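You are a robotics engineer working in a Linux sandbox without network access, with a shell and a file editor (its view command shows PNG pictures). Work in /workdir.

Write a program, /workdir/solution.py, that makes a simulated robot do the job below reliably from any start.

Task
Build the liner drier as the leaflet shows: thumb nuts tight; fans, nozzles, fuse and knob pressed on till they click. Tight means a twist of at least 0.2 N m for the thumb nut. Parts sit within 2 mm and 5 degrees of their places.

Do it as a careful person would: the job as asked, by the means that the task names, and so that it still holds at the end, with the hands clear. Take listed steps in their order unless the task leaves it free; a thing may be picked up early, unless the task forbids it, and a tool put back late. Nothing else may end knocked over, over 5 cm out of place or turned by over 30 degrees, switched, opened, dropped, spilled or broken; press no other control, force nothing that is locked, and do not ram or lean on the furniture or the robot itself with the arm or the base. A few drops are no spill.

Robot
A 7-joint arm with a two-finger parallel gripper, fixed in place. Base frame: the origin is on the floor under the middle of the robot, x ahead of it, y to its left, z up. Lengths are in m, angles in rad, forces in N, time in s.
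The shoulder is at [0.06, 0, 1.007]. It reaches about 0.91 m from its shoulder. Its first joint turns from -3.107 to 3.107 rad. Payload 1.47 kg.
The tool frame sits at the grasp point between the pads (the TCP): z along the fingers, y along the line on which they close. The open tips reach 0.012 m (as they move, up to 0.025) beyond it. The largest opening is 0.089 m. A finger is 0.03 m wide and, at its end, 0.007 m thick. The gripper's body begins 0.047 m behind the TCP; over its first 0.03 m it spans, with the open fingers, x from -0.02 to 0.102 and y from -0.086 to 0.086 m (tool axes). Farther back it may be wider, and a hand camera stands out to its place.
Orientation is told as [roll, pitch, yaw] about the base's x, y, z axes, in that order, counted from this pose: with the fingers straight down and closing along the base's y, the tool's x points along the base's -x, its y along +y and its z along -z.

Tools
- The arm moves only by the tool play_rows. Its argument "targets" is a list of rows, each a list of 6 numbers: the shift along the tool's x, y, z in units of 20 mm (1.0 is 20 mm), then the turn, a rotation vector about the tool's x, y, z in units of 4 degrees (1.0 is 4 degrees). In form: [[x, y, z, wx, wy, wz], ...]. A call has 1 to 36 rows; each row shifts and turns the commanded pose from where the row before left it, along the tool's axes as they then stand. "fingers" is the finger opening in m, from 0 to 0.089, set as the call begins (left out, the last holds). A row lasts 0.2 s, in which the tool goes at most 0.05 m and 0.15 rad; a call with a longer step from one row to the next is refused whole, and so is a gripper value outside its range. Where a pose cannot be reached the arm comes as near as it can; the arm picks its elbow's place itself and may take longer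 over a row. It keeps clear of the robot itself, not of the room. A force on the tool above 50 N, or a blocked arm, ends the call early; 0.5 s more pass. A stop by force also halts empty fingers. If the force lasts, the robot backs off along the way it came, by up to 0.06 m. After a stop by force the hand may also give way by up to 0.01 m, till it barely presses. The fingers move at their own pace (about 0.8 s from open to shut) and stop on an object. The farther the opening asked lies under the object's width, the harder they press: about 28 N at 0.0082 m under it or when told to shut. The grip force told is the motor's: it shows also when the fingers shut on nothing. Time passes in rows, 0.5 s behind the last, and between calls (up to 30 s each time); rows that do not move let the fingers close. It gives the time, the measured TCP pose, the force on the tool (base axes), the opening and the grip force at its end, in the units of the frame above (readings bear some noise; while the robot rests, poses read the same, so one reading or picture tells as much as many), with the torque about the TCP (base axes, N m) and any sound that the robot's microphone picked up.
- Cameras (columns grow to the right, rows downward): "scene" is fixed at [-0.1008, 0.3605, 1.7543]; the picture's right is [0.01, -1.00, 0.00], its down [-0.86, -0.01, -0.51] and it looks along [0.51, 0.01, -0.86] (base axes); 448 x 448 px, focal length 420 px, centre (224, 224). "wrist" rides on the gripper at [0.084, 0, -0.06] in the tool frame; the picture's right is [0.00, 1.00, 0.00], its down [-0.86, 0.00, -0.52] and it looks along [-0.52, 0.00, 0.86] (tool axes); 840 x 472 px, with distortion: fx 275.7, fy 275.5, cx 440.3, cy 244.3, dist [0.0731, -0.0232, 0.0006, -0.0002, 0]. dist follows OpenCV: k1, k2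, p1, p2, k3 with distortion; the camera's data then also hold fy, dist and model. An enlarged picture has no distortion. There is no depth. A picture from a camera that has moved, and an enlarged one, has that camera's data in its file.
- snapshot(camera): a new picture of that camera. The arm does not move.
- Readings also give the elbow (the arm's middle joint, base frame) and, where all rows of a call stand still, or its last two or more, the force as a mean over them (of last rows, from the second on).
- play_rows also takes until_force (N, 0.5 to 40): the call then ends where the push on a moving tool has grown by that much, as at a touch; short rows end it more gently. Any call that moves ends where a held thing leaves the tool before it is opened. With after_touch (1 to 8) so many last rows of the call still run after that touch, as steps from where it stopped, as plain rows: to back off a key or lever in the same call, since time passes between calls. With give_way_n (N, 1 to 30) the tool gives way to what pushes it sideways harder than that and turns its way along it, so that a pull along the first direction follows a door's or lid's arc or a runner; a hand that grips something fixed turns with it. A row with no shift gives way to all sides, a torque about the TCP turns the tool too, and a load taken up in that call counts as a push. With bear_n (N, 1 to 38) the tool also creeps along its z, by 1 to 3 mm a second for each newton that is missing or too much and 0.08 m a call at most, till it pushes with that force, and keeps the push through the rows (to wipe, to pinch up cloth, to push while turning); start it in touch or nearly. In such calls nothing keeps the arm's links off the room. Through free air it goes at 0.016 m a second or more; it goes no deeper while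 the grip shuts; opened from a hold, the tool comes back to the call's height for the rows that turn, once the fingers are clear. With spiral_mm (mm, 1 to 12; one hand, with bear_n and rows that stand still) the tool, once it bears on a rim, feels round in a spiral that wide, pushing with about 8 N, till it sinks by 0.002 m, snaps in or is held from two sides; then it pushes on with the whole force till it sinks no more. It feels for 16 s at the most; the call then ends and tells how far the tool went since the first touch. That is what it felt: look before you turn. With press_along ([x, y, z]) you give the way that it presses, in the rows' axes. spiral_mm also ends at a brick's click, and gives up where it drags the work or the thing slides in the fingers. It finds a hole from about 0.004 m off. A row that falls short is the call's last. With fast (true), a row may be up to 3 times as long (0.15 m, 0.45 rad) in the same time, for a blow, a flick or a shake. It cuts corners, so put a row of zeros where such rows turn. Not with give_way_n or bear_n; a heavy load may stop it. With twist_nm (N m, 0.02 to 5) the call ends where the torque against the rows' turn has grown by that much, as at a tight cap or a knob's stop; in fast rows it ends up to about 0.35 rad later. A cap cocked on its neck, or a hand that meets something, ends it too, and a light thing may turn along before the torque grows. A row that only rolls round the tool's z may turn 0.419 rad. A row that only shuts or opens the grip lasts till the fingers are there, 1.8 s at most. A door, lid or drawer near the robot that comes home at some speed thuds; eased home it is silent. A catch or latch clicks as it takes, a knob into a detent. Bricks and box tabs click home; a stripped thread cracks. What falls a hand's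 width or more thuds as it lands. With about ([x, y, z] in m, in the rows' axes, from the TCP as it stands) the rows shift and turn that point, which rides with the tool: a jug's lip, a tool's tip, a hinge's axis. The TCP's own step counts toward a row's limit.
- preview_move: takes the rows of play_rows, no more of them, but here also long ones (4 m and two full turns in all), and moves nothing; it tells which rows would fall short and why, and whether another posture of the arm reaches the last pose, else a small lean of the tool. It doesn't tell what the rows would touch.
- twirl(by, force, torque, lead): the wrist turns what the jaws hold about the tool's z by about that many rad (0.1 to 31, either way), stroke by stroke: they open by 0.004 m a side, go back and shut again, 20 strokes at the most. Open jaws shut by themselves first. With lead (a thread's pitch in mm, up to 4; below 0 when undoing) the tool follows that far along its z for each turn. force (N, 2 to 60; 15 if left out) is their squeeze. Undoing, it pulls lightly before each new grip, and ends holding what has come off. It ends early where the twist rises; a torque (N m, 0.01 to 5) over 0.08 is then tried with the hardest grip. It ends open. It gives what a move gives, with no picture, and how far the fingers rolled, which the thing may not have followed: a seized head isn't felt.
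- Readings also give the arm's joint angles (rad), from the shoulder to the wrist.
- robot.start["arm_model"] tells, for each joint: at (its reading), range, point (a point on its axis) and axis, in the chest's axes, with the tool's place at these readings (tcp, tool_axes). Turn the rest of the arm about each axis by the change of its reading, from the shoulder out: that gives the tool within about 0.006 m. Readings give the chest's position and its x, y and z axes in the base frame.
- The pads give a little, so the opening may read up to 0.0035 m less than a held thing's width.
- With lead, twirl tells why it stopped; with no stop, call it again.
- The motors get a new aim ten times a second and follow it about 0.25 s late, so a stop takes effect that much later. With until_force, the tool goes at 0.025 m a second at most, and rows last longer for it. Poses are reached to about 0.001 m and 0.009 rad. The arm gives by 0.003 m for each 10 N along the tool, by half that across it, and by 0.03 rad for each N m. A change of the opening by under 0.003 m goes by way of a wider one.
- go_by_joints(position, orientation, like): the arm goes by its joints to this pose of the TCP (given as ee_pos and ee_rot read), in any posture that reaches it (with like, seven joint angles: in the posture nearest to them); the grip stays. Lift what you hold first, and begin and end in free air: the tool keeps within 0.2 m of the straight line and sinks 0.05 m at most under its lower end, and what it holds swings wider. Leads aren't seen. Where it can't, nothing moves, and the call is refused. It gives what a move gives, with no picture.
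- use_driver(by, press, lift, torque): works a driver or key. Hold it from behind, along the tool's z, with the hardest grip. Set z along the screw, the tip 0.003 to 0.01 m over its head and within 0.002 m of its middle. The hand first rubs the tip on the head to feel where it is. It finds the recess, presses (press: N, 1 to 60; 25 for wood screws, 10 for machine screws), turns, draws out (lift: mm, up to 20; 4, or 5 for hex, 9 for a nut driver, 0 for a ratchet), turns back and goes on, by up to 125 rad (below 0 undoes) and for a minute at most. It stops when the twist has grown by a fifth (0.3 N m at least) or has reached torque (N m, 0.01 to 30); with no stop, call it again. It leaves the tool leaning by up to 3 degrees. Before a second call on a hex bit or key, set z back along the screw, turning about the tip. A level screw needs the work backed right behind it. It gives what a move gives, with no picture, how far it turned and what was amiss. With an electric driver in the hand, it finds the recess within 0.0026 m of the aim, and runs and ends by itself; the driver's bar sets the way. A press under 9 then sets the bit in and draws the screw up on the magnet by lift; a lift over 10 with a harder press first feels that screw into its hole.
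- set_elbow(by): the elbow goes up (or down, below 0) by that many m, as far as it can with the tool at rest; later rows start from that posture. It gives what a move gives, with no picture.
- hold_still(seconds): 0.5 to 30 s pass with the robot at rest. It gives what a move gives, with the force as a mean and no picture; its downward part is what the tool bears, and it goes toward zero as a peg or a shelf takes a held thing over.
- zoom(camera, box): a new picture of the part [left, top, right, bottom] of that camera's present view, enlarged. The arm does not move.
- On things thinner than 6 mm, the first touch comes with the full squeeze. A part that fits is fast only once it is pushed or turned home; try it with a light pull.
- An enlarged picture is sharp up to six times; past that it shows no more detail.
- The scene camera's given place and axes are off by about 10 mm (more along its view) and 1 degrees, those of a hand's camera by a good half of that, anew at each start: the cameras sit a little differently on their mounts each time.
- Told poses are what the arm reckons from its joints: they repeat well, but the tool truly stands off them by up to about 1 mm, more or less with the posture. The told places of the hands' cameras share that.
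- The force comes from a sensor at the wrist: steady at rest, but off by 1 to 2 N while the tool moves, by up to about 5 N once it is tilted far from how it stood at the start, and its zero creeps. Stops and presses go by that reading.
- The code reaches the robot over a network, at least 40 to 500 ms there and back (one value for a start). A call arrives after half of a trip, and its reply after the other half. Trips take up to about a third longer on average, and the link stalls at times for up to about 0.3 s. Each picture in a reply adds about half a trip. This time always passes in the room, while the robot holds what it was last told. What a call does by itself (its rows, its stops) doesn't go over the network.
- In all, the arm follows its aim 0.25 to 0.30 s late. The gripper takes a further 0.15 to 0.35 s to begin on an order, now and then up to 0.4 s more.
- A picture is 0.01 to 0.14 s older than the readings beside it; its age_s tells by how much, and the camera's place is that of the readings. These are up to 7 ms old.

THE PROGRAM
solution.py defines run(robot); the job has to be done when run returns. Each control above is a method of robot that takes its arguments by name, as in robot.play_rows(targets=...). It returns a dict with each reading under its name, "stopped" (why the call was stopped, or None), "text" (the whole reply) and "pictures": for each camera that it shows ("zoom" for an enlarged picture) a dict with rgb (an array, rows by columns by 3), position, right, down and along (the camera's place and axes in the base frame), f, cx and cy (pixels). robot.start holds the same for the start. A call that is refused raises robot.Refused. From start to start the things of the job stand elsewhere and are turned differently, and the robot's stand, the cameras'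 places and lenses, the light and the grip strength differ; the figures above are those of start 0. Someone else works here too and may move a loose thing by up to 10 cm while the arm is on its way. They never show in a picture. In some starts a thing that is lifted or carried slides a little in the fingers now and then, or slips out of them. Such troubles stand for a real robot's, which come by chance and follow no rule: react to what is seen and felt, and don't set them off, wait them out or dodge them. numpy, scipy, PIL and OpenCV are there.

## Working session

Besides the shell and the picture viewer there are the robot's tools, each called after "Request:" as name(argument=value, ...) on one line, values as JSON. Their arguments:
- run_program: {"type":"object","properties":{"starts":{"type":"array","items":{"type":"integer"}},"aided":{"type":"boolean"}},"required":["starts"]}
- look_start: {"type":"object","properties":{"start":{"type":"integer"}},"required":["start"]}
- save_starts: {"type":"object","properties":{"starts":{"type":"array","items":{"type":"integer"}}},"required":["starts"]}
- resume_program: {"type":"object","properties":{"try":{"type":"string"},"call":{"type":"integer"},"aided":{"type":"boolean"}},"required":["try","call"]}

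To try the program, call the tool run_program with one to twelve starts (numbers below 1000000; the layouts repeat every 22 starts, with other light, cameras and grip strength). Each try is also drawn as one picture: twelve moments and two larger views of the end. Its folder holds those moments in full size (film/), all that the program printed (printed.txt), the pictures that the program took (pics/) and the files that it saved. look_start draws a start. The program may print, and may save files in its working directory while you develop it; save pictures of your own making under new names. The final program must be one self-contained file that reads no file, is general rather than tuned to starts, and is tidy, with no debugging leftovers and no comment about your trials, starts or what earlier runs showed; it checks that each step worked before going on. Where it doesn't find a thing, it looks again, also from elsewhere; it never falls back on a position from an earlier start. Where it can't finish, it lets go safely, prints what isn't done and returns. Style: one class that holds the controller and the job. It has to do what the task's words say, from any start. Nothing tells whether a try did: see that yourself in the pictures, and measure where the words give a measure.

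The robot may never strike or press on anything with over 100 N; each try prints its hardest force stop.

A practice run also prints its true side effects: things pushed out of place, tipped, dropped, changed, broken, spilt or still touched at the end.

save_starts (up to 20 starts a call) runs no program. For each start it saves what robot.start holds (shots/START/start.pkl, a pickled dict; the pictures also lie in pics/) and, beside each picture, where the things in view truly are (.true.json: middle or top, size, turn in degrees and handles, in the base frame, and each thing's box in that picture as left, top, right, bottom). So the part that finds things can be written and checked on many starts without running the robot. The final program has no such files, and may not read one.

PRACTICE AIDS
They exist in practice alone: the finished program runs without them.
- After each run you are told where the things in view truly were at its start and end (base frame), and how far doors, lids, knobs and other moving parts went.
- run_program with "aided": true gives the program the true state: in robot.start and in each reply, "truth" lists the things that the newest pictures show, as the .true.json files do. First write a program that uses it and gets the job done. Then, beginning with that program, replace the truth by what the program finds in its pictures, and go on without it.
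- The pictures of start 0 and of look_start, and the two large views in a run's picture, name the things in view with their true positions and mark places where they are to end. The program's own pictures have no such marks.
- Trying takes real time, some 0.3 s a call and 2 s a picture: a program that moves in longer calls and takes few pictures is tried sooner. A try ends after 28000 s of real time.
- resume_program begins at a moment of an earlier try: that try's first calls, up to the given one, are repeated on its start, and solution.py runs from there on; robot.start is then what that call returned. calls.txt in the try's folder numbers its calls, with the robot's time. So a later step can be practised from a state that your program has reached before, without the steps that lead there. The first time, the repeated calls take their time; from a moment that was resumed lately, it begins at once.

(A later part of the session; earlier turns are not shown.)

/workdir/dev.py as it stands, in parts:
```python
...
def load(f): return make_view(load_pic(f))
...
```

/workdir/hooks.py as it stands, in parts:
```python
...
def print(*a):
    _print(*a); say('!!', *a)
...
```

```bash
cd /workdir; ./R 020_start33 212 300 120
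```

```text
#212 play_ fingers=0.035 n14 p[591.8 -258.8 884.6] F[-0.3 0.2 0.1] w35.5 t349.2
   locate share 0.59 [-0.05 -0.52 -0. ] [0. 0. 0.] tilt 0.0
#215 play_ n3 p[591. -259.3 824.3] F[-0.1 0.3 0.2] w35.5 t351.4
   locate share 0.75 [-0.03 -0.04 0.01] [0. -0. -0.] tilt 0.0
#217 play_ until_force=5 n10 p[591.2 -257.7 778.7] F[-0.5 0. 0.2] w35.5 t354.5
#218 play_ until_force=5 n5 p[590.8 -259.1 773.8] F[-0.3 0.3 0. ] w35.5 t356.2
#219 play_ fingers=0 n1 p[590.3 -259.5 774. ] F[-0.5 0.1 -0.1] w26.9 t357.5
#220 play_ n4 p[590.9 -259.6 823.7] F[-0.1 0.2 -0.7] w26.9 t358.9
   grip share 0.54 [-0.2 0.1 -0.6] [0. 0.4 0. ]
#222 play_ n15 p[512.3 24.6 857.2] F[-0.1 0.1 -0.5] w26.4 t363.2
   grip share 0.56 [-0.1 0.3 0.5] [0.5 -0.2 -0. ]
   base [-0.07 -0.18 -0.27] [0. 0. -0.]
   seat [-0. -0.2 -0.26] [0. 0. -0.] tool at seat [512.13 24.47 829.09]
#225 play_ n1 p[511.8 24.4 858.2] F[-0.4 0.1 -0.4] w26.4 t365.0
#226 play_ until_force=4 n5 p[512.4 24.5 839.1] F[-0.3 -0.1 -0.3] w26.4 t366.7
#227 play_ n1 p[512.1 24.3 839. ] F[-0.3 -0.1 -0.3] w26.4 t367.6
#228 play_ n1 p[512.3 24.4 840.3] F[-0.1 0.3 -0.2] w26.4 t368.4
#229 play_ n1 p[512.5 24.3 839.1] F[0. 0.2 -0.3] w26.4 t369.3
#230 play_ until_force=4 n14 p[511.6 24.5 830.2] F[-0.3 -0.1 0.5] w26.4 mF |row 14: touch t372.8
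#231 play_ fingers=0.0354 n1 p[511.6 24.5 830.2] F[0. 0. 0.2] w35.5 t374.0
#232 play_ n1 p[511.6 24.5 833.4] F[0. 0.2 0. ] w35.5 t374.9
#233 play_ n1 p[510.9 23.7 833.4] F[-0.3 0.2 0.1] w35.5 t375.8
#234 play_ n1 p[511.4 23.9 833.2] F[-0.1 0. -0.1] w35.5 t376.6
#235 twirl by=30 force=15 torque=0.3 lead=1 n0 p[512.4 24.6 829.8] F[-0.4 0.2 0.1] w40.3 mF[-0.15, 0.15, 0.02] ||{'fingers rolled': 18.326, 'strokes': 7} t440.8
#236 twirl by=30 force=15 torque=0.3 lead=1 n0 p[511. 24.2 826.4] F[-0.2 0.4 0.3] w40.3 mF[-0.2, 0.32, 0.03] ||{'fingers rolled': 15.882, 'strokes': 6} t503.6
#237 twirl by=30 force=15 torque=0.3 lead=1 n0 p[511.9 24.4 826.3] F[-0.3 0.3 0.3] w40.3 mF[-0.24, 0.05, 0.11] |the twist at the wrist rose to the torque asked for|{'fing
#238 play_ n4 p[510.7 24.6 876.5] F[-0.1 0.1 -0.2] w40.3 t539.7
   base [-0.08 0.19 0. ] [0.1 0.1 -0. ]
   inspect HOME thum share 0.54 [-0. 0.3 -0.2] tilt 1.0
   === step 8 thumb nut call 240 cpu 44
   plan 3.63 grip [10. 0. 31.] [0. 40. 0.] r0.65 lean 13
#241 play_ fingers=0.035 n32 p[695.1 -199.3 884. ] F[-0.4 0. 0. ] w34.7 t548.9
   locate share 0.60 [0.91 0.04 -0.47] [0.2 -1.7 -0. ] tilt 40.3
#244 play_ n3 p[690.7 -186.6 828.1] F[0. 0.4 0.2] w34.7 t551.2
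   locate share 0.69 [-0.73 -0.35 0.5 ] [-0.4 0.1 0. ] tilt 40.4
#246 play_ until_force=5 n10 p[687.2 -174.8 781.5] F[-0.3 0.5 0.4] w34.7 t554.4
#247 play_ until_force=5 n4 p[688.1 -175.4 779.4] F[-0.3 0.3 -0.1] w34.7 t555.9
#248 play_ fingers=0 n1 p[688.2 -175.5 779.6] F[0.1 0.4 0.7] w26.4 t557.2
#249 play_ n4 p[687.6 -175.8 829.8] F[-0.4 0.6 0. ] w12.8 t558.6
   !! thumb nut: the part has slipped out of the fingers
#250 play_ fingers=0.089 n19 p[688.4 -128.1 983.2] F[0.1 -0.1 0. ] w88.8 t563.3
#252 play_ fingers=0.089 n9 p[607.1 -38.8 958.8] F[0.1 0. 0. ] w88.8 t566.0
   review 253 gone [] new [('thumb nut', 0.57, [698.0, -225.0, 740.0], 0)] missing []
   plan 1.84 grip [-7. 0. 31.] [0. -10. 0.] r0.67 lean 9
#254 play_ fingers=0.035 n24 p[669.7 -224.9 878. ] F[-0.5 0.4 -0.3] w34.7 t574.5
   locate share 0.62 [-0.43 -0.16 -0.02] [-0. -0. -0.] tilt 0.0
#257 play_ n3 p[682.1 -223.7 821.3] F[-0.3 0.3 0.3] w34.7 t576.7
   locate share 0.76 [0.03 0.11 -0.01] [0. 0. -0.] tilt 0.0
#259 play_ until_force=5 n10 p[689.8 -225.3 773.7] F[-0.3 0.3 0.1] w34.7 t580.0
#260 play_ until_force=5 n3 p[689.7 -223.8 771.3] F[-0.2 0.3 -0.1] w34.7 t581.4
#261 play_ fingers=0 n1 p[689.9 -223.9 771. ] F[-0.6 0.3 0.2] w26.9 t582.8
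#262 play_ n4 p[689.3 -223.8 821.4] F[-0.5 0.5 -0.7] w26.9 t584.3
   grip share 0.54 [0. 0.1 0.1] [-0. 0.3 -0. ]
#264 play_ n14 p[599.3 -216.1 809.5] F[-0.1 0.2 -0.3] w26.9 t588.7
   grip share 0.56 [-0.6 -0.2 -0.3] [-0.5 0.1 -0.1]
#266 play_ until_force=4 n7 p[598.6 -215.6 782.7] F[-0.3 0.2 -0.2] w26.9 t591.3
#267 play_ until_force=3 n5 p[598.3 -216.7 779. ] F[-0.1 -0.2 0.2] w26.9 t593.0
#268 play_ fingers=0.0359 n1 p[598.3 -216.5 777.8] F[-0.1 0.2 0. ] w36.0 t594.3
#269 play_ n4 p[591.3 -212.1 827.1] F[-0.3 0.1 -0.2] w36.0 t595.8
   put down 269
   plan 0.31 final grip [0. 0. 26.] [0. 0. 0.] r0.59 lean 0
#270 play_ fingers=0.035 n10 p[603.9 -220.8 884.9] F[-0.3 -0.1 0.1] w34.7 t598.8
   locate share 0.58 [0.45 0.08 -0. ] [-0. 0. 0.] tilt 0.0
#273 play_ n3 p[604.8 -221. 824.3] F[0. 0.2 0.3] w34.7 t601.1
   locate share 0.71 [-0.01 -0.17 0.02] [-0. -0. -0.] tilt 0.0
#275 play_ until_force=5 n10 p[605. -221.5 778.2] F[-0.2 0.2 0.2] w34.7 t604.2
#276 play_ until_force=5 n4 p[604.4 -220.5 774.4] F[-0.3 0.1 0.4] w34.7 t605.7
#277 play_ fingers=0 n1 p[604.5 -220.5 774.4] F[-0.5 0.1 0.2] w25.9 t607.0
#278 play_ n4 p[604.3 -220.1 824.1] F[-0.5 0.3 -0.5] w25.9 t608.5
   grip share 0.55 [-0.5 0.4 0.2] [0.5 -0.1 -0. ]
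#280 play_ n13 p[560.8 40.9 857.3] F[-0.2 0.3 -0.5] w25.9 t612.6
   grip share 0.56 [-0.4 -0.2 -0.2] [0. -0. -0.]
   base [-0.17 0.06 0.12] [0. 0.1 -0. ]
   seat [-0.15 0.02 0.08] [0. 0.1 -0. ] tool at seat [561.84 40.98 829.88]
#283 play_ n1 p[562.9 41. 858.7] F[-0.4 0.2 -0.4] w25.9 t614.7
#284 play_ until_force=4 n5 p[561.6 41.1 840.4] F[-0.2 0.2 -0.4] w25.9 t616.3
#285 play_ until_force=4 n14 p[561.5 41. 835.8] F[-0.4 0.1 -0.1] w25.9 mF |row 8: touch t618.6
#286 play_ bear_n=8 spiral_mm=3 n8 p[560.4 40.1 823.9] F[-0.6 0.4 0.9] w25.9 mF[-2.56, -0.44, 6.49] |row 8: sank t626.1
#287 play_ fingers=0.035 n1 p[560.4 40. 823.9] F[-0.2 0.2 0.3] w35.2 t627.4
#288 play_ n1 p[559.6 39.5 827.2] F[-0.3 0.2 0.2] w35.5 t628.3
#289 play_ n1 p[560.5 40.2 826. ] F[-0.4 0.1 0.1] w35.2 t629.1
#290 play_ n1 p[559.8 39.4 826.1] F[-0.2 0.2 0.2] w35.2 t630.0
#291 twirl by=30 force=15 torque=0.3 lead=1 n0 p[561.1 40.2 826.1] F[-0.8 0.1 0.1] w39.2 mF[-0.45, 0.22, 0.08] ||{'fingers rolled': 18.675, 'strokes': 7} t694.8
#292 twirl by=30 force=15 torque=0.3 lead=1 n0 p[560.9 40.1 826. ] F[-0.2 0.3 0. ] w39.7 mF[-0.27, 0.23, 0.14] ||{'fingers rolled': 16.232, 'strokes': 6} t756.5
#293 twirl by=30 force=15 torque=0.3 lead=1 n0 p[560.9 40.3 826.8] F[-0.3 0. 0.2] w39.7 mF[-0.33, 0.12, 0.14] ||{'fingers rolled': 15.708, 'strokes': 6} t818.0
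#294 twirl by=30 force=15 torque=0.3 lead=1 n0 p[560.4 40.6 826.4] F[-0.4 0.1 0.1] w40.3 mF[-0.36, 0.09, 0.17] ||{'fingers rolled': 15.708, 'strokes': 6} t879.4
#295 twirl by=30 force=15 torque=0.3 lead=1 n0 p[560.5 39.9 827.2] F[-0.5 0.1 -0.2] w39.7 mF[-0.56, 0.23, 0.08] ||{'fingers rolled': 15.708, 'strokes': 6} t941.2
#296 twirl by=30 force=15 torque=0.3 lead=1 n0 p[559.7 40.7 828.4] F[-0.4 0. -0.1] w39.7 mF[-0.27, 0.0, 0.03] ||{'fingers rolled': 15.708, 'strokes': 6} t1003.6
#297 play_ n4 p[558.6 39.5 878.5] F[-0.4 0.1 -0.1] w39.7 t1005.1
   base [0.05 0.26 -0.42] [0. -0.1 -0. ]
   inspect HOME thum share 0.54 [-0.4 0.4 -0.8] tilt 1.7
   MAKE FAST 299
#300 play_ fingers=0.035 n22 p[559.8 40.3 896.1] F[-0.4 0.1 -0.1] w35.2 mF ||{'out of reach, approached as far as the arm can': 'row 7 (row 7: joint 7 at its end (1 is at
```

```bash
cd /workdir; ls runs/020_start33 | grep -v '^o0' | head -30; sed -n 275,292p runs/020_start33/calls.txt | cut -c1-220; cat runs/020_start33/printed.txt | tail -30 | cut -c1-400; for r in runs/01[5-9]* runs/020*; do echo $r; grep -B0 -A1 spiral $r/log.txt | grep -B1 twirl | head -6 | cut -c1-260; done
```

```text
calls.txt
film
film.png
full.txt
log.txt
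pics
printed.txt
solution.py
state00.pkl
state01.pkl
state02.pkl
state03.pkl
state04.pkl
state05.pkl
state06.pkl
state07.pkl
state08.pkl
state09.pkl
state10.pkl
state11.pkl
state12.pkl
state13.pkl
state14.pkl
state15.pkl
275 604.2 s play_rows
276 605.7 s play_rows
277 607.0 s play_rows
278 608.5 s play_rows
279 608.6 s zoom
280 612.6 s play_rows
281 612.7 s zoom
282 613.0 s zoom
283 614.7 s play_rows
284 616.3 s play_rows
285 618.6 s play_rows
286 626.1 s play_rows
287 627.4 s play_rows
288 628.3 s play_rows
289 629.1 s play_rows
290 630.0 s play_rows
291 694.8 s twirl
292 756.5 s twirl
thumb nut: the part has slipped out of the fingers
thumb nut: the arm didn't get where it was sent
thumb nut: the arm didn't get where it was sent
thumb nut: the arm didn't get where it was sent
thumb nut: the arm didn't get where it was sent
thumb nut: the arm didn't get where it was sent
thumb nut: the arm didn't get where it was sent
thumb nut: the arm didn't get where it was sent
thumb nut: the arm didn't get where it was sent
thumb nut: the arm didn't get where it was sent
thumb nut: the arm didn't get where it was sent
knob: the arm didn't get where it was sent
filter: the part has slipped out of the fingers
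filter: the part has swung in the fingers
All parts of the liner drier are in place.
Not heard to click or felt to be tight: thumb nut.
runs/015_start9
runs/016_start0
runs/016_start10
#263 play_ bear_n=8 spiral_mm=3 n6 p[525.5 328.8 830. ] F[0.1 0.6 0.6] w26.4 mF[-2.38, -0.8, 4.95] |row 6: sank
#267 twirl by=30 force=15 torque=0.3 lead=1 n0 p[524.8 328.1 830.4] F[-0.4 0.2 -0.1] w40.4 mF[-0.27, 0.04, 0.06] ||{'fingers rolled': 18.5, 'strokes': 7}
runs/017_start15
runs/017_start19
#263 play_ bear_n=8 spiral_mm=3 n8 p[391.6 372.5 830.7] F[-0.4 0.2 0.3] w25.8 mF[-2.25, -1.9, 4.64] |row 8: sank
#268 twirl by=30 force=15 torque=0.3 lead=1 n0 p[391.7 372.5 828.4] F[-0.2 0.6 0. ] w40.3 mF[-0.3, 0.68, -0.11] ||{'fingers rolled': 18.326, 'strokes': 7}
runs/017_start8
runs/018_start30
#351 play_ bear_n=8 spiral_mm=3 n8 p[465.8 260.7 831.1] F[1.3 1.1 0.5] w26.0 mF[-0.42, 0.1, 6.51] |row 8: sank
#354 twirl by=30 force=15 torque=0.3 lead=1 n0 p[466.4 261.5 828.2] F[0.6 0.6 0.4] w39.3 mF[0.46, 0.79, 0.33] ||{'fingers rolled': 18.326, 'strokes': 7}
runs/019_start24
runs/020_start23
#281 play_ bear_n=8 spiral_mm=3 n8 p[341.8 377.9 829.2] F[-0.1 -0.4 -0.3] w26.0 mF[-2.04, -1.57, 4.83] |row 8: sank
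#286 twirl by=30 force=15 torque=0.3 lead=1 n0 p[342.3 377.8 829.9] F[0.1 0. -0.2] w39.2 mF[0.06, 0.04, -0.18] ||{'fingers rolled': 11.327, 'strokes': 6}
--
#330 play_ bear_n=8 spiral_mm=3 n8 p[378. 341.1 828.6] F[-0.8 -0.5 0.2] w26.0 mF[-0.34, 0.08, 6.59] |row 8: sank
#335 twirl by=30 force=15 torque=0.3 lead=1 n0 p[377.9 341.3 830.6] F[-0.2 0.2 -0.6] w40.5 mF[-0.2, -0.18, -0.52] ||{'fingers rolled': 12.95, 'strokes': 6}
runs/020_start29
runs/020_start33
#286 play_ bear_n=8 spiral_mm=3 n8 p[560.4 40.1 823.9] F[-0.6 0.4 0.9] w25.9 mF[-2.56, -0.44, 6.49] |row 8: sank
#291 twirl by=30 force=15 torque=0.3 lead=1 n0 p[561.1 40.2 826.1] F[-0.8 0.1 0.1] w39.2 mF[-0.45, 0.22, 0.08] ||{'fingers rolled': 18.675, 'strokes': 7}
runs/020_start38
#247 play_ bear_n=8 spiral_mm=3 n8 p[519.7 344.1 829.8] F[0. 0.2 0.9] w26.2 mF[-2.12, -1.05, 5.3] |row 8: sank
#250 twirl by=30 force=15 torque=0.3 lead=1 n0 p[519.3 343.6 828.5] F[-0.2 -0.1 0.3] w40.3 mF[-0.38, -0.17, 0.21] ||{'fingers rolled': 19.024, 'strokes': 7}
--
#291 play_ bear_n=8 spiral_mm=3 n8 p[556.6 306.5 829.9] F[-0.2 0.7 0.9] w26.9 mF[-2.63, -0.78, 5.53] |row 8: sank
#296 twirl by=30 force=15 torque=0.3 lead=1 n0 p[556.2 306.4 830.5] F[-0.3 -0.4 0.2] w40.6 mF[-0.63, -0.2, 0.17] ||{'fingers rolled': 18.326, 'strokes': 7}
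```

```bash
cd /workdir; ls shots/11 shots/11/*; python3 - <<'P'
import json,glob
for f in sorted(glob.glob('shots/11/**/*.true.json',recursive=True)):
    d=json.load(open(f)); print(f)
    for t in (d if isinstance(d,list) else d.get('things',d)):
        if 'nut' in str(t): print(t)
P
python3 - <<'P'
import json,glob
for n in range(20):
  for f in sorted(glob.glob('/workdir/shots/%d/**/*scene*.true.json'%n,recursive=True)):
    d=json.load(open(f))
    for t in (d if isinstance(d,list) else d.get('things',d)):
        if 'nut' in str(t): print(n,{k:v for k,v in t.items() if k not in('box',)})
P
```

```text
shots/11/start.pkl

shots/11:
pics
start.pkl

shots/11/pics:
000_scene.json
000_scene.png
000_scene.true.json
000_wrist.json
000_wrist.png
000_wrist.true.json
shots/11/pics/000_scene.true.json
{'name': 'thumb nut', 'centre': [0.7, 0.391, 0.746], 'size': [0.027, 0.027, 0.012], 'yaw': -137.0, 'tilt': 0, 'foot_top_z': [0.74, 0.752], 'box': [94, 300, 106, 311]}
{'name': 'thumb nut', 'centre': [0.679, -0.171, 0.752], 'size': [0.027, 0.027, 0.012], 'yaw': 162.0, 'tilt': 40, 'foot_top_z': [0.737, 0.768], 'box': [233, 187, 242, 195]}
shots/11/pics/000_wrist.true.json
{'name': 'thumb nut', 'centre': [0.7, 0.391, 0.746], 'size': [0.027, 0.027, 0.012], 'yaw': -137.0, 'tilt': 0, 'foot_top_z': [0.74, 0.752]}
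{'name': 'thumb nut', 'centre': [0.679, -0.171, 0.752], 'size': [0.027, 0.027, 0.012], 'yaw': 162.0, 'tilt': 40, 'foot_top_z': [0.737, 0.768], 'box': [291, 303, 307, 310]}
0 {'name': 'thumb nut', 'centre': [0.642, 0.397, 0.746], 'size': [0.027, 0.027, 0.012], 'yaw': -116.0, 'tilt': 0, 'foot_top_z': [0.74, 0.752]}
0 {'name': 'thumb nut', 'centre': [0.658, 0.075, 0.754], 'size': [0.027, 0.027, 0.012], 'yaw': -67.0, 'tilt': 0, 'foot_top_z': [0.748, 0.76]}
1 {'name': 'thumb nut', 'centre': [0.205, 0.675, 0.754], 'size': [0.027, 0.027, 0.012], 'yaw': -37.0, 'tilt': 0, 'foot_top_z': [0.748, 0.76]}
1 {'name': 'thumb nut', 'centre': [0.229, 0.261, 0.746], 'size': [0.027, 0.027, 0.012], 'yaw': -41.0, 'tilt': 0, 'foot_top_z': [0.74, 0.752]}
2 {'name': 'thumb nut', 'centre': [0.057, 0.503, 0.754], 'size': [0.027, 0.027, 0.012], 'yaw': -34.0, 'tilt': 0, 'foot_top_z': [0.748, 0.76]}
2 {'name': 'thumb nut', 'centre': [0.789, -0.053, 0.746], 'size': [0.027, 0.027, 0.012], 'yaw': -114.0, 'tilt': 0, 'foot_top_z': [0.74, 0.752]}
3 {'name': 'thumb nut', 'centre': [0.472, 0.483, 0.746], 'size': [0.027, 0.027, 0.012], 'yaw': -31.0, 'tilt': 0, 'foot_top_z': [0.74, 0.752]}
3 {'name': 'thumb nut', 'centre': [0.611, 0.35, 0.746], 'size': [0.027, 0.027, 0.012], 'yaw': -28.0, 'tilt': 0, 'foot_top_z': [0.74, 0.752]}
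4 {'name': 'thumb nut', 'centre': [0.388, 0.599, 0.746], 'size': [0.027, 0.027, 0.012], 'yaw': 174.0, 'tilt': 0, 'foot_top_z': [0.74, 0.752]}
4 {'name': 'thumb nut', 'centre': [0.511, 0.099, 0.754], 'size': [0.027, 0.027, 0.012], 'yaw': -176.0, 'tilt': 0, 'foot_top_z': [0.748, 0.76]}
5 {'name': 'thumb nut', 'centre': [0.24, 0.379, 0.746], 'size': [0.027, 0.027, 0.012], 'yaw': 13.0, 'tilt': 0, 'foot_top_z': [0.74, 0.752]}
5 {'name': 'thumb nut', 'centre': [0.598, 0.46, 0.746], 'size': [0.027, 0.027, 0.012], 'yaw': -112.0, 'tilt': 0, 'foot_top_z': [0.74, 0.752]}
6 {'name': 'thumb nut', 'centre': [0.106, 0.353, 0.746], 'size': [0.027, 0.027, 0.012], 'yaw': 51.0, 'tilt': 0, 'foot_top_z': [0.74, 0.752]}
6 {'name': 'thumb nut', 'centre': [0.81, 0.012, 0.746], 'size': [0.027, 0.027, 0.012], 'yaw': 160.0, 'tilt': 0, 'foot_top_z': [0.74, 0.752]}
7 {'name': 'thumb nut', 'centre': [0.403, 0.624, 0.752], 'size': [0.027, 0.027, 0.012], 'yaw': 56.0, 'tilt': 33, 'foot_top_z': [0.738, 0.765]}
7 {'name': 'thumb nut', 'centre': [0.671, 0.352, 0.752], 'size': [0.027, 0.027, 0.012], 'yaw': -135.0, 'tilt': 32, 'foot_top_z': [0.737, 0.766]}
8 {'name': 'thumb nut', 'centre': [0.215, 0.232, 0.746], 'size': [0.027, 0.027, 0.012], 'yaw': 84.0, 'tilt': 0, 'foot_top_z': [0.74, 0.752]}
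8 {'name': 'thumb nut', 'centre': [0.756, -0.039, 0.754], 'size': [0.027, 0.027, 0.012], 'yaw': 65.0, 'tilt': 0, 'foot_top_z': [0.748, 0.76]}
9 {'name': 'thumb nut', 'centre': [0.014, 0.432, 0.746], 'size': [0.027, 0.027, 0.012], 'yaw': -90.0, 'tilt': 0, 'foot_top_z': [0.74, 0.752]}
9 {'name': 'thumb nut', 'centre': [0.57, 0.069, 0.754], 'size': [0.027, 0.027, 0.012], 'yaw': 39.0, 'tilt': 0, 'foot_top_z': [0.748, 0.76]}
10 {'name': 'thumb nut', 'centre': [0.257, 0.344, 0.746], 'size': [0.027, 0.027, 0.012], 'yaw': 5.0, 'tilt': 0, 'foot_top_z': [0.74, 0.752]}
10 {'name': 'thumb nut', 'centre': [0.691, -0.098, 0.746], 'size': [0.027, 0.027, 0.012], 'yaw': 71.0, 'tilt': 0, 'foot_top_z': [0.74, 0.752]}
11 {'name': 'thumb nut', 'centre': [0.7, 0.391, 0.746], 'size': [0.027, 0.027, 0.012], 'yaw': -137.0, 'tilt': 0, 'foot_top_z': [0.74, 0.752]}
11 {'name': 'thumb nut', 'centre': [0.679, -0.171, 0.752], 'size': [0.027, 0.027, 0.012], 'yaw': 162.0, 'tilt': 40, 'foot_top_z': [0.737, 0.768]}
12 {'name': 'thumb nut', 'centre': [0.146, 0.394, 0.746], 'size': [0.027, 0.027, 0.012], 'yaw': 26.0, 'tilt': 0, 'foot_top_z': [0.74, 0.752]}
12 {'name': 'thumb nut', 'centre': [0.476, 0.105, 0.746], 'size': [0.027, 0.027, 0.012], 'yaw': 135.0, 'tilt': 0, 'foot_top_z': [0.74, 0.752]}
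13 {'name': 'thumb nut', 'centre': [0.154, 0.318, 0.746], 'size': [0.027, 0.027, 0.012], 'yaw': 82.0, 'tilt': 0, 'foot_top_z': [0.74, 0.752]}
13 {'name': 'thumb nut', 'centre': [0.357, 0.184, 0.746], 'size': [0.027, 0.027, 0.012], 'yaw': -164.0, 'tilt': 0, 'foot_top_z': [0.74, 0.752]}
14 {'name': 'thumb nut', 'centre': [0.406, 0.542, 0.754], 'size': [0.027, 0.027, 0.012], 'yaw': 83.0, 'tilt': 0, 'foot_top_z': [0.748, 0.76]}
14 {'name': 'thumb nut', 'centre': [0.677, -0.066, 0.754], 'size': [0.027, 0.027, 0.012], 'yaw': 55.0, 'tilt': 0, 'foot_top_z': [0.748, 0.76]}
15 {'name': 'thumb nut', 'centre': [0.463, 0.446, 0.754], 'size': [0.027, 0.027, 0.012], 'yaw': 99.0, 'tilt': 0, 'foot_top_z': [0.748, 0.76]}
15 {'name': 'thumb nut', 'centre': [0.718, -0.064, 0.754], 'size': [0.027, 0.027, 0.012], 'yaw': -167.0, 'tilt': 0, 'foot_top_z': [0.748, 0.76]}
16 {'name': 'thumb nut', 'centre': [0.719, 0.394, 0.746], 'size': [0.027, 0.027, 0.012], 'yaw': 74.0, 'tilt': 0, 'foot_top_z': [0.74, 0.752]}
16 {'name': 'thumb nut', 'centre': [0.736, -0.129, 0.746], 'size': [0.027, 0.027, 0.012], 'yaw': 119.0, 'tilt': 0, 'foot_top_z': [0.74, 0.752]}
17 {'name': 'thumb nut', 'centre': [0.234, 0.742, 0.751], 'size': [0.027, 0.027, 0.012], 'yaw': -133.0, 'tilt': 27, 'foot_top_z': [0.74, 0.763]}
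17 {'name': 'thumb nut', 'centre': [0.365, 0.236, 0.746], 'size': [0.027, 0.027, 0.012], 'yaw': 16.0, 'tilt': 0, 'foot_top_z': [0.74, 0.752]}
18 {'name': 'thumb nut', 'centre': [0.301, 0.271, 0.746], 'size': [0.027, 0.027, 0.012], 'yaw': 112.0, 'tilt': 0, 'foot_top_z': [0.74, 0.752]}
18 {'name': 'thumb nut', 'centre': [0.703, 0.259, 0.752], 'size': [0.027, 0.027, 0.012], 'yaw': -150.0, 'tilt': 32, 'foot_top_z': [0.738, 0.765]}
19 {'name': 'thumb nut', 'centre': [0.199, 0.343, 0.746], 'size': [0.027, 0.027, 0.012], 'yaw': 149.0, 'tilt': 0, 'foot_top_z': [0.74, 0.752]}
19 {'name': 'thumb nut', 'centre': [0.794, 0.022, 0.746], 'size': [0.027, 0.027, 0.012], 'yaw': 60.0, 'tilt': 0, 'foot_top_z': [0.74, 0.752]}
```

```bash
cd /workdir; cat > solution.py <<'P'
import numpy as np
def run(robot):
    r = robot.snapshot(camera="wrist")
    print([t for t in r["truth"] if "nut" in t["name"]])
    r = robot.snapshot(camera="scene")
    print([t for t in r["truth"] if "nut" in t["name"]])
    r = robot.play_rows(targets=[[0]*6]*8, bear_n=2, spiral_mm=3)
    print(r["ee_pos"], r["stopped"])
    r = robot.play_rows(targets=[[0,0,0.05,0,0,0]]*12, until_force=2)
    print(r["ee_pos"], r["stopped"])
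P
```

```text
(no output)
```

Request:
resume_program(try="020_start33", call=285, aided=true)

```text
start 33: the program ran to its end; ended at 640 s after 4 calls; force stops 0; side effects: ld nut1 is still touched; picture: runs/021_start33/film.png
truly, at the start (base frame, m): liner drier base middle [0.537, 0.032, 0.775], turned 18.0 degrees; fan motor middle [0.358, 0.258, 0.765], turned 149.0 degrees; air duct middle [0.627, 0.343, 0.781], turned -89.0 degrees; heater barrel middle [0.533, 0.342, 0.766], turned -89.0 degrees; fan motor middle [0.376, -0.302, 0.765], turned -51.0 degrees; air duct middle [0.571, -0.239, 0.781], turned -68.0 degrees; heater barrel middle [0.469, -0.321, 0.766], turned -67.0 degrees; clamp bar middle [0.419, -0.173, 0.752], turned -117.0 degrees; air filter middle [0.436, 0.361, 0.754], turned -89.0 degrees; fan middle [0.448, 0.493, 0.748], turned -63.0 degrees; nozzle middle [0.594, 0.429, 0.782], turned -89.0 degrees; thumb nut middle [0.7, 0.391, 0.746], turned -137.0 degrees; fan middle [0.558, -0.467, 0.748], turned -34.0 degrees; nozzle middle [0.635, -0.395, 0.779], turned 71.0 degrees; thumb nut middle [0.679, -0.172, 0.752], turned 162.0 degrees; timer knob middle [0.453, -0.419, 0.748], turned -115.0 degrees
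truly, at the end (base frame, m): liner drier base middle [0.536, 0.032, 0.775], turned 18.0 degrees; fan motor middle [0.631, 0.064, 0.792], turned 113.0 degrees; air duct middle [0.632, 0.064, 0.818], turned -119.0 degrees; heater barrel middle [0.533, 0.342, 0.766], turned -89.0 degrees; air duct middle [0.442, 0.002, 0.818], turned -44.0 degrees; heater barrel middle [0.469, -0.321, 0.766], turned -67.0 degrees; clamp bar middle [0.537, 0.033, 0.793], turned -162.0 degrees; air filter middle [0.436, 0.361, 0.754], turned -89.0 degrees; fan middle [0.631, 0.064, 0.813], turned -146.0 degrees; nozzle middle [0.594, 0.429, 0.782], turned -89.0 degrees; thumb nut middle [0.512, 0.024, 0.804], turned 81.0 degrees; nozzle middle [0.635, -0.395, 0.779], turned 71.0 degrees; thumb nut middle [0.561, 0.04, 0.804], turned -126.0 degrees; timer knob middle [0.453, -0.419, 0.748], turned -115.0 degrees; fuse carrier middle [0.482, 0.34, 0.763], turned 177.0 degrees; new pad middle [0.78, -0.15, 0.82], turned -90.0 degrees
[{'name': 'thumb nut', 'centre': [0.512, 0.024, 0.804], 'size': [0.027, 0.027, 0.012], 'yaw': 81.0, 'tilt': 0, 'foot_top_z': [0.798, 0.81]}, {'name': 'thumb nut', 'centre': [0.562, 0.041, 0.815], 'size': [0.027, 0.027, 0.012], 'yaw': -126.0, 'tilt': 180, 'foot_top_z': [0.809, 0.821]}]
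[{'name': 'thumb nut', 'centre': [0.512, 0.024, 0.804], 'size': [0.027, 0.027, 0.012], 'yaw': 81.0, 'tilt': 0, 'foot_top_z': [0.798, 0.81]}, {'name': 'thumb nut', 'centre': [0.562, 0.041, 0.815], 'size': [0.027, 0.027, 0.012], 'yaw': -126.0, 'tilt': 180, 'foot_top_z': [0.809, 0.821]}, {'name': 'spindle thumb nut', 'centre': [0.78, -0.15, 0.849], 'size': [0.032, 0.032, 0.014], 'yaw': -90.0, 'tilt': 0, 'foot_top_z': [0.842, 0.856]}]
[0.5601, 0.0403, 0.8246] None
[0.5601, 0.0404, 0.8245] stopped in row 3: the force on the tool changed by as much as was asked; the commanded pose now lies on the row's line, as far along as the tool got
```

```bash
cd /workdir; grep -n "=== step" runs/020_start38/log.txt | sed -n 7,8p; awk '/=== step 6/,/=== step 7/' runs/020_start38/full.txt | sed 's/ T\[.*//' | cut -c1-150 | head -70
```

```text
68:=== step 6 clamp bar call 169 cpu 37
100:=== step 7 thumb nut call 227 cpu 101
   === step 6 clamp bar call 169 cpu 37
   plan 2.60 loose grip [-4. -4. 26.] [12. -10. -1.] r0.78 lean 15
#170 play_ fingers=0.032 n23 p[810. -49.9 880.2] F[0. 0.2 0. ] w32.0 t279.8
   MOVED share 0.82 [0.57 0.01 -2.56] [1.5 -3.1 0.2] tilt 3.4
   plan 3.12 loose grip [-36. -4. 25.] [12. -10. -1.] r0.77 lean 12
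#173 play_ fingers=0.032 n6 p[806.1 -25.2 879.8] F[0. 0.1 0.1] w32.0 t290.4
   locate share 0.74 [-0.22 -1.51 -1.44] [-9.3 -0.9 0.2] tilt 8.8
   plan 3.69 grip [-41. 0. 29.] [0. -20. 0.] r0.77 lean 17
#176 play_ fingers=0.031 n7 p[806. -3.5 879.2] F[-0.2 -0.3 -0.1] w30.7 t294.7
   locate share 0.81 [0.09 0.34 1.02] [3.2 0.2 -0. ] tilt 6.0
   plan 2.86 loose grip [-17. -1. 26.] [3. -20. 15.] r0.78 lean 18
#179 play_ fingers=0.042 n8 p[809.9 -27.2 877.1] F[-0.3 0.1 0. ] w41.9 t304.7
#180 set_e by=0.15 n0 p[809.9 -27.4 876.5] F[-0.3 0. 0.1] w41.9 t305.8
   locate share 0.84 [-0.23 0.49 0.51] [4.8 0.3 -0.1] tilt 3.5
   plan 2.93 loose grip [-28. -4. 25.] [12. -10. -1.] r0.77 lean 13
#183 play_ fingers=0.032 n9 p[806.4 -33.9 878.9] F[-0.2 -0.3 0. ] w32.0 t316.6
   locate share 0.82 [0.09 0.31 -0.07] [1.3 0.3 -0.1] tilt 3.5
#186 play_ n3 p[818.1 -36.6 822.5] F[-0.1 -0.1 -0.1] w32.0 t319.1
   locate share 0.77 [0.14 -1.86 -1.34] [-10.8 -0.5 0. ] tilt 10.1
   plan 2.96 final grip [-38. 0. 28.] [0. -15. 0.] r0.77 lean 14
#188 play_ fingers=0.031 n8 p[806.2 -14.3 878.3] F[-0.2 0.2 0.1] w30.7 t322.8
   locate share 0.77 [-0.08 0.64 1.05] [2.9 -0.5 0. ] tilt 7.7
   plan 4.30 grip [51. 0. 29.] [0. 25. 0.] r0.77 lean 21
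#191 play_ fingers=0.031 n33 p[802.2 15.7 879.3] F[-0.3 0.1 0.1] w30.7 t332.4
   locate share 0.78 [-1.62 0.1 -0.6 ] [3.8 1.3 -0.2] tilt 4.0
   plan 3.11 loose grip [-13. -1. 27.] [4. -30. 15.] r0.78 lean 28
#194 play_ fingers=0.041 n30 p[806.8 -14. 868.4] F[-0.3 0.3 0.1] w40.6 t347.9
   locate share 0.87 [1.38 0.64 1.6 ] [2.9 -1. 0.2] tilt 3.9
#197 play_ n3 p[825.6 -36. 819.1] F[-0.5 -0.1 0.1] w40.6 t350.3
   locate share 0.86 [0.21 -0.01 -0.47] [1.3 0.7 -0.1] tilt 3.5
   plan 3.22 loose grip [-41. -4. 26.] [12. -20. -2.] r0.77 lean 19
#199 play_ fingers=0.032 n10 p[799.8 -2.9 876.8] F[-0.5 0. 0. ] w32.0 t361.9
   locate share 0.80 [-0.01 -1.38 -1.54] [-9.4 -0.4 0.1] tilt 8.7
   plan 3.70 grip [-41. 0. 29.] [0. -20. 0.] r0.77 lean 18
#202 play_ fingers=0.031 n6 p[806. -2.1 879.2] F[-0.6 -0.2 0.2] w30.7 t366.4
   locate share 0.81 [0.05 0.54 1.55] [3.1 -0.4 0. ] tilt 6.3
   plan 2.76 loose grip [-36. -4. 26.] [12. -10. -1.] r0.77 lean 17
#205 play_ fingers=0.032 n8 p[793.5 -30.9 878.3] F[0. 0. -0.1] w32.0 t376.7
   locate share 0.83 [0.14 0.66 0.33] [5.5 0.6 -0.1] tilt 3.5
#208 play_ n3 p[817.2 -30.4 820.6] F[-0.2 -0.1 -0.4] w32.0 t378.4
   locate share 0.77 [0.06 0.35 0.28] [0.9 0.4 -0.1] tilt 3.4
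#210 play_ until_force=5 n9 p[826.4 -30.7 778. ] F[-0.1 -0.2 0.2] w32.0 t381.1
#211 play_ until_force=5 n5 p[827.5 -31.3 773.8] F[-0.3 0. 0. ] w32.0 t382.7
#212 play_ fingers=0 n1 p[827.6 -31.4 774.5] F[0.4 -0.2 1.9] w22.7 t384.1
#213 play_ n4 p[827.2 -31.9 824. ] F[-0.2 -0.1 -0.4] w22.7 t385.7
   SLID share 0.69 [0.2 0. -0. ] [4.3 -0.4 1.8]
#215 play_ n22 p[509. 350. 888.8] F[0.1 -0.1 -0.5] w22.7 t391.2
   grip share 0.76 [0.2 0.2 -0.5] [-0.1 0. 0. ]
   base [-0.13 -0.04 -0.3 ] [0. 0.2 0. ]
   seat [-0.12 -0.04 -0.3 ] [0. 0.2 0. ] tool at seat [509.64 350.1 815.67]
#218 play_ n1 p[509.8 350.4 889.7] F[-0.3 0. -0.7] w22.7 t392.8
#219 play_ until_force=4 n13 p[509.1 349.8 839.7] F[-0.1 0. -0.6] w22.7 t396.0
#220 play_ n1 p[509.9 350. 840.8] F[-0.2 -0.2 -0.5] w22.7 t396.8
#221 play_ n1 p[509.9 350.9 839.2] F[-0.1 0. -0.6] w22.7 t397.6
#222 play_ n1 p[509.2 349. 839.7] F[0. -0.1 -0.5] w22.7 t398.4
#223 play_ until_force=4 n28 p[509.7 350.9 816.7] F[-0.2 -0.3 0.4] w22.7 mF |row 28: touch t404.8
#224 play_ fingers=0.0317 n1 p[509.7 350.9 816.7] F[-0.1 0. 0.1] w32.0 t406.2
#225 play_ n4 p[498.9 352.4 865.5] F[-0.1 0. 0.1] w32.0 t407.6
   base [0.02 0.05 0.14] [0.1 0. -0. ]
   inspect HOME clam share 0.74 [-0.3 0.3 1.4] tilt 1.3
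   === step 7 thumb nut call 227 cpu 101
```

```bash
cd /workdir; ./S 020_start29; cat t33.py; grep -n "#29[5-9]\|#30[0-2]" runs/020_start33/full.txt | sed 's/.* q\[/q[/'; ls runs/020_start29 runs/020_start29/pics | head -120 | tr '\n' ' '
```

```text
## 020_start29
 scan 19; [0 mot @28] INSERT FAILED at call 49; [1 mot @61] plan1.39L r0.75 l9; #72 row 19: the held thing left the tool; !! motor: the part has slipped out of the fingers; review 76 gone ['heater barrel'] new [('heater barrel', 0.47, [687.0, 196.0, 748.0], 0)] missing ['motor']; review 78 gone [] new [] missing ['motor']; ASTRAY motor None; scan 102; review 102 gone [] new [] missing ['motor']; scan 126; review 126 gone [] new [] missing ['motor']; !! Stopped: no motor is to be found.; !! Not in place: motor, fan, fan, duct, duct, clamp bar, thumb nut, thumb nut, knob, fuse, filter, heater barrel, heater barrel, nozzle, nozzle.; end cpu 60;
from t32 import *
def show(r,site): return 'none' if not r else '%.2f %s'%(r.share,(carry(inv(site.base),r.pose[:3,3])*1000).round())
if sys.argv[1]=='a':
  for run,i,calls,kind in (('019',4,(195,197,199),DUCT),('019',9,(515,517,519),KNOB),('018',11,(536,538,540),FILTER)):
    site,views,built,loose=setup(run,i,calls)
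    r=find_astray(site,kind,views,built); print(kind.name,show(r,site),flush=True)
    for k in {DUCT.name:(MOTOR,FAN,DUCT),KNOB.name:(FUSE,NUT,BARREL,NOZZLE,DUCT),FILTER.name:(KNOB,FUSE,NUT)}[kind.name]:
        print('  false',k.name,show(find_astray(site,k,views,built+[(kind.form,r.pose)]),site),flush=True)
else:
  for run in ('017_start15','016_start0'):
    R=sorted(glob.glob('/workdir/runs/%s*'%run))[-1]
    calls=[int(l.split()[0]) for l in open(R+'/calls.txt') if 'zoom' in l][-2:]
    site,views,built,loose=setup(run,15,calls); built.append((NOZZLE.form,site.base@STEPS[15].seat)); stand_base(site,site.base,built)
    for k in (FUSE,NUT,KNOB,BARREL,NOZZLE): print(run,'false',k.name,show(find_astray(site,k,views,built),site),flush=True)
q[ 0.92  0.45 -0.89  2.09  0.52  0.81  3.06]
q[ 0.95  0.46 -0.93  2.09  0.53  0.82  3.06]
q[ 1.14  0.44 -1.16  2.05  0.53  0.96  3.06]
q[ 1.15  1.68 -2.    1.93  1.55  2.01  3.06]
q[ 1.15  1.66 -1.98  1.93  1.53  1.99  3.06]
q[ 0.96  1.55 -2.25  1.69  1.47  2.24  3.06]
runs/020_start29: calls.txt film film.png full.txt log.txt o0031_loc.jpg o0033_loc.jpg o0038_grip.jpg o0041_grip.jpg o0048_grip.jpg o0052_grip.jpg o0061_insp.jpg o0064_loc.jpg o0066_loc.jpg o0071_grip.jpg o0076_rev.jpg o0078_rev.jpg o0102_rev.jpg o0126_rev.jpg pics printed.txt solution.py state00.pkl state01.pkl  runs/020_start29/pics: 000_scene.json 000_scene.png 000_wrist.json 000_wrist.png 004_zoom.json 004_zoom.png 006_zoom.json 006_zoom.png 009_zoom.json 009_zoom.png 011_zoom.json 011_zoom.png 014_zoom.json 014_zoom.png 016_zoom.json 016_zoom.png 019_zoom.json 019_zoom.png 021_zoom.json 021_zoom.png 024_zoom.json 024_zoom.png 028_zoom.json 028_zoom.png 031_zoom.json 031_zoom.png 034_zoom.json 034_zoom.png 036_zoom.json 036_zoom.png 039_zoom.json 039_zoom.png 040_zoom.json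 040_zoom.png 042_zoom.json 042_zoom.png 048_zoom.json 048_zoom.png 051_zoom.json 051_zoom.png 052_zoom.json 052_zoom.png 061_zoom.json 061_zoom.png 064_zoom.json 064_zoom.png 065_zoom.json 065_zoom.png 075_zoom.json 075_zoom.png 076_zoom.json 076_zoom.png 079_zoom.json 079_zoom.png 080_zoom.json 080_zoom.png 082_zoom.json 082_zoom.png 088_zoom.json 088_zoom.png 092_zoom.json 092_zoom.png 094_zoom.json 094_zoom.png 097_zoom.json 097_zoom.png 100_zoom.json 100_zoom.png 102_zoom.json 102_zoom.png 104_zoom.json 104_zoom.png 107_zoom.json 107_zoom.png 109_zoom.json 109_zoom.png 111_zoom.json 111_zoom.png 113_zoom.json 113_zoom.png 116_zoom.json 116_zoom.png 118_zoom.json 118_zoom.png 120_zoom.json 120_zoom.png 122_zoom.json 122_zoom.png 125_zoom.json 125_zoom.png 127_zoom.json 127_zoom.png 129_zoom.json 
```

```bash
cd /workdir; cat t32.py; cat m.py; python3 m.py 020_start29 2 'pics/075_zoom.png' 'pics/076_zoom.png' 'pics/079_zoom.png' 'o0078_rev.jpg'; sed -n 70,86p runs/020_start29/calls.txt
```

```text
from dev import *
def setup(run,i,calls):
    R=sorted(glob.glob('/workdir/runs/%s*'%run))[-1]; V,_=runviews(run); st=pickle.load(gzip.open(R+'/state%02d.pkl'%i))
    site=Record(bench=st['site'][0],bare_floor=st['site'][1],bare_fixed=st['site'][2]); base=st['site'][3]
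    built=[(j.kind.form,base@j.seat) for j in STEPS[:i]]; stand_base(site,base,built)
    views=[V[n] for n in calls]
    for v in views: v.screens=[(shape(*finger_blocks(0.089)),v.tool)]
    KN={k.name:k for k in KINDS}
    loose=[(KN[k].form,p) for k,p in st['loose']]
    return site,views,built,loose
if __name__=='__main__':
  ims=[]
  for run,i,calls,kind in (('019',4,(195,197,199),DUCT),('019',9,(515,517,519),KNOB),('018',11,(536,538,540),FILTER)):
    site,views,built,loose=setup(run,i,calls)
    t=time.process_time(); r=find_astray(site,kind,views,built)
    print(kind.name,'share %.2f'%r.share,carry(inv(site.base),carry(r.pose,kind.form.middle))*1000,'tilt',np.degrees(angle_between(r.pose[:3,2],Z)),'cpu',time.process_time()-t)
    ims+=[crop(v,draw(v,[(kind.form,r.pose)],0.5,screens=built),carry(r.pose,kind.form.middle),0.07,330) for v in views]
    pickle.dump(r.pose,open('v/astray_%s.pkl'%kind.name,'wb'))
  tile(ims,3,330,330)
import sys,glob,numpy as np,cv2
from PIL import Image
# m.py run cols pattern...
R=sorted(glob.glob('/workdir/runs/%s*'%sys.argv[1]))[-1]; cols=int(sys.argv[2])
fs=[f for p in sys.argv[3:] for f in sorted(glob.glob(R+'/'+p))]
w=min(840,1500//cols); h=w*472//840; ims=[]
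for f in fs:
    im=cv2.resize(np.array(Image.open(f).convert('RGB')),(w,h),interpolation=cv2.INTER_AREA); cv2.putText(im,f.split('/')[-1][:14],(4,16),0,.5,(255,255,0),1); ims.append(im)
while len(ims)%cols: ims.append(np.zeros_like(ims[0]))
Image.fromarray(np.vstack([np.hstack(ims[i:i+cols]) for i in range(0,len(ims),cols)])).save('/workdir/v/a.png'); print(len(fs))
4
70 141.7 s play_rows
71 141.9 s zoom
72 147.1 s play_rows
73 150.7 s play_rows
74 150.9 s zoom
75 154.0 s play_rows
76 154.2 s zoom
77 161.9 s play_rows
78 162.2 s zoom
79 171.5 s play_rows
80 171.7 s zoom
81 174.4 s play_rows
82 174.6 s zoom
83 177.7 s play_rows
84 178.0 s zoom
85 189.8 s play_rows
86 190.2 s zoom
```

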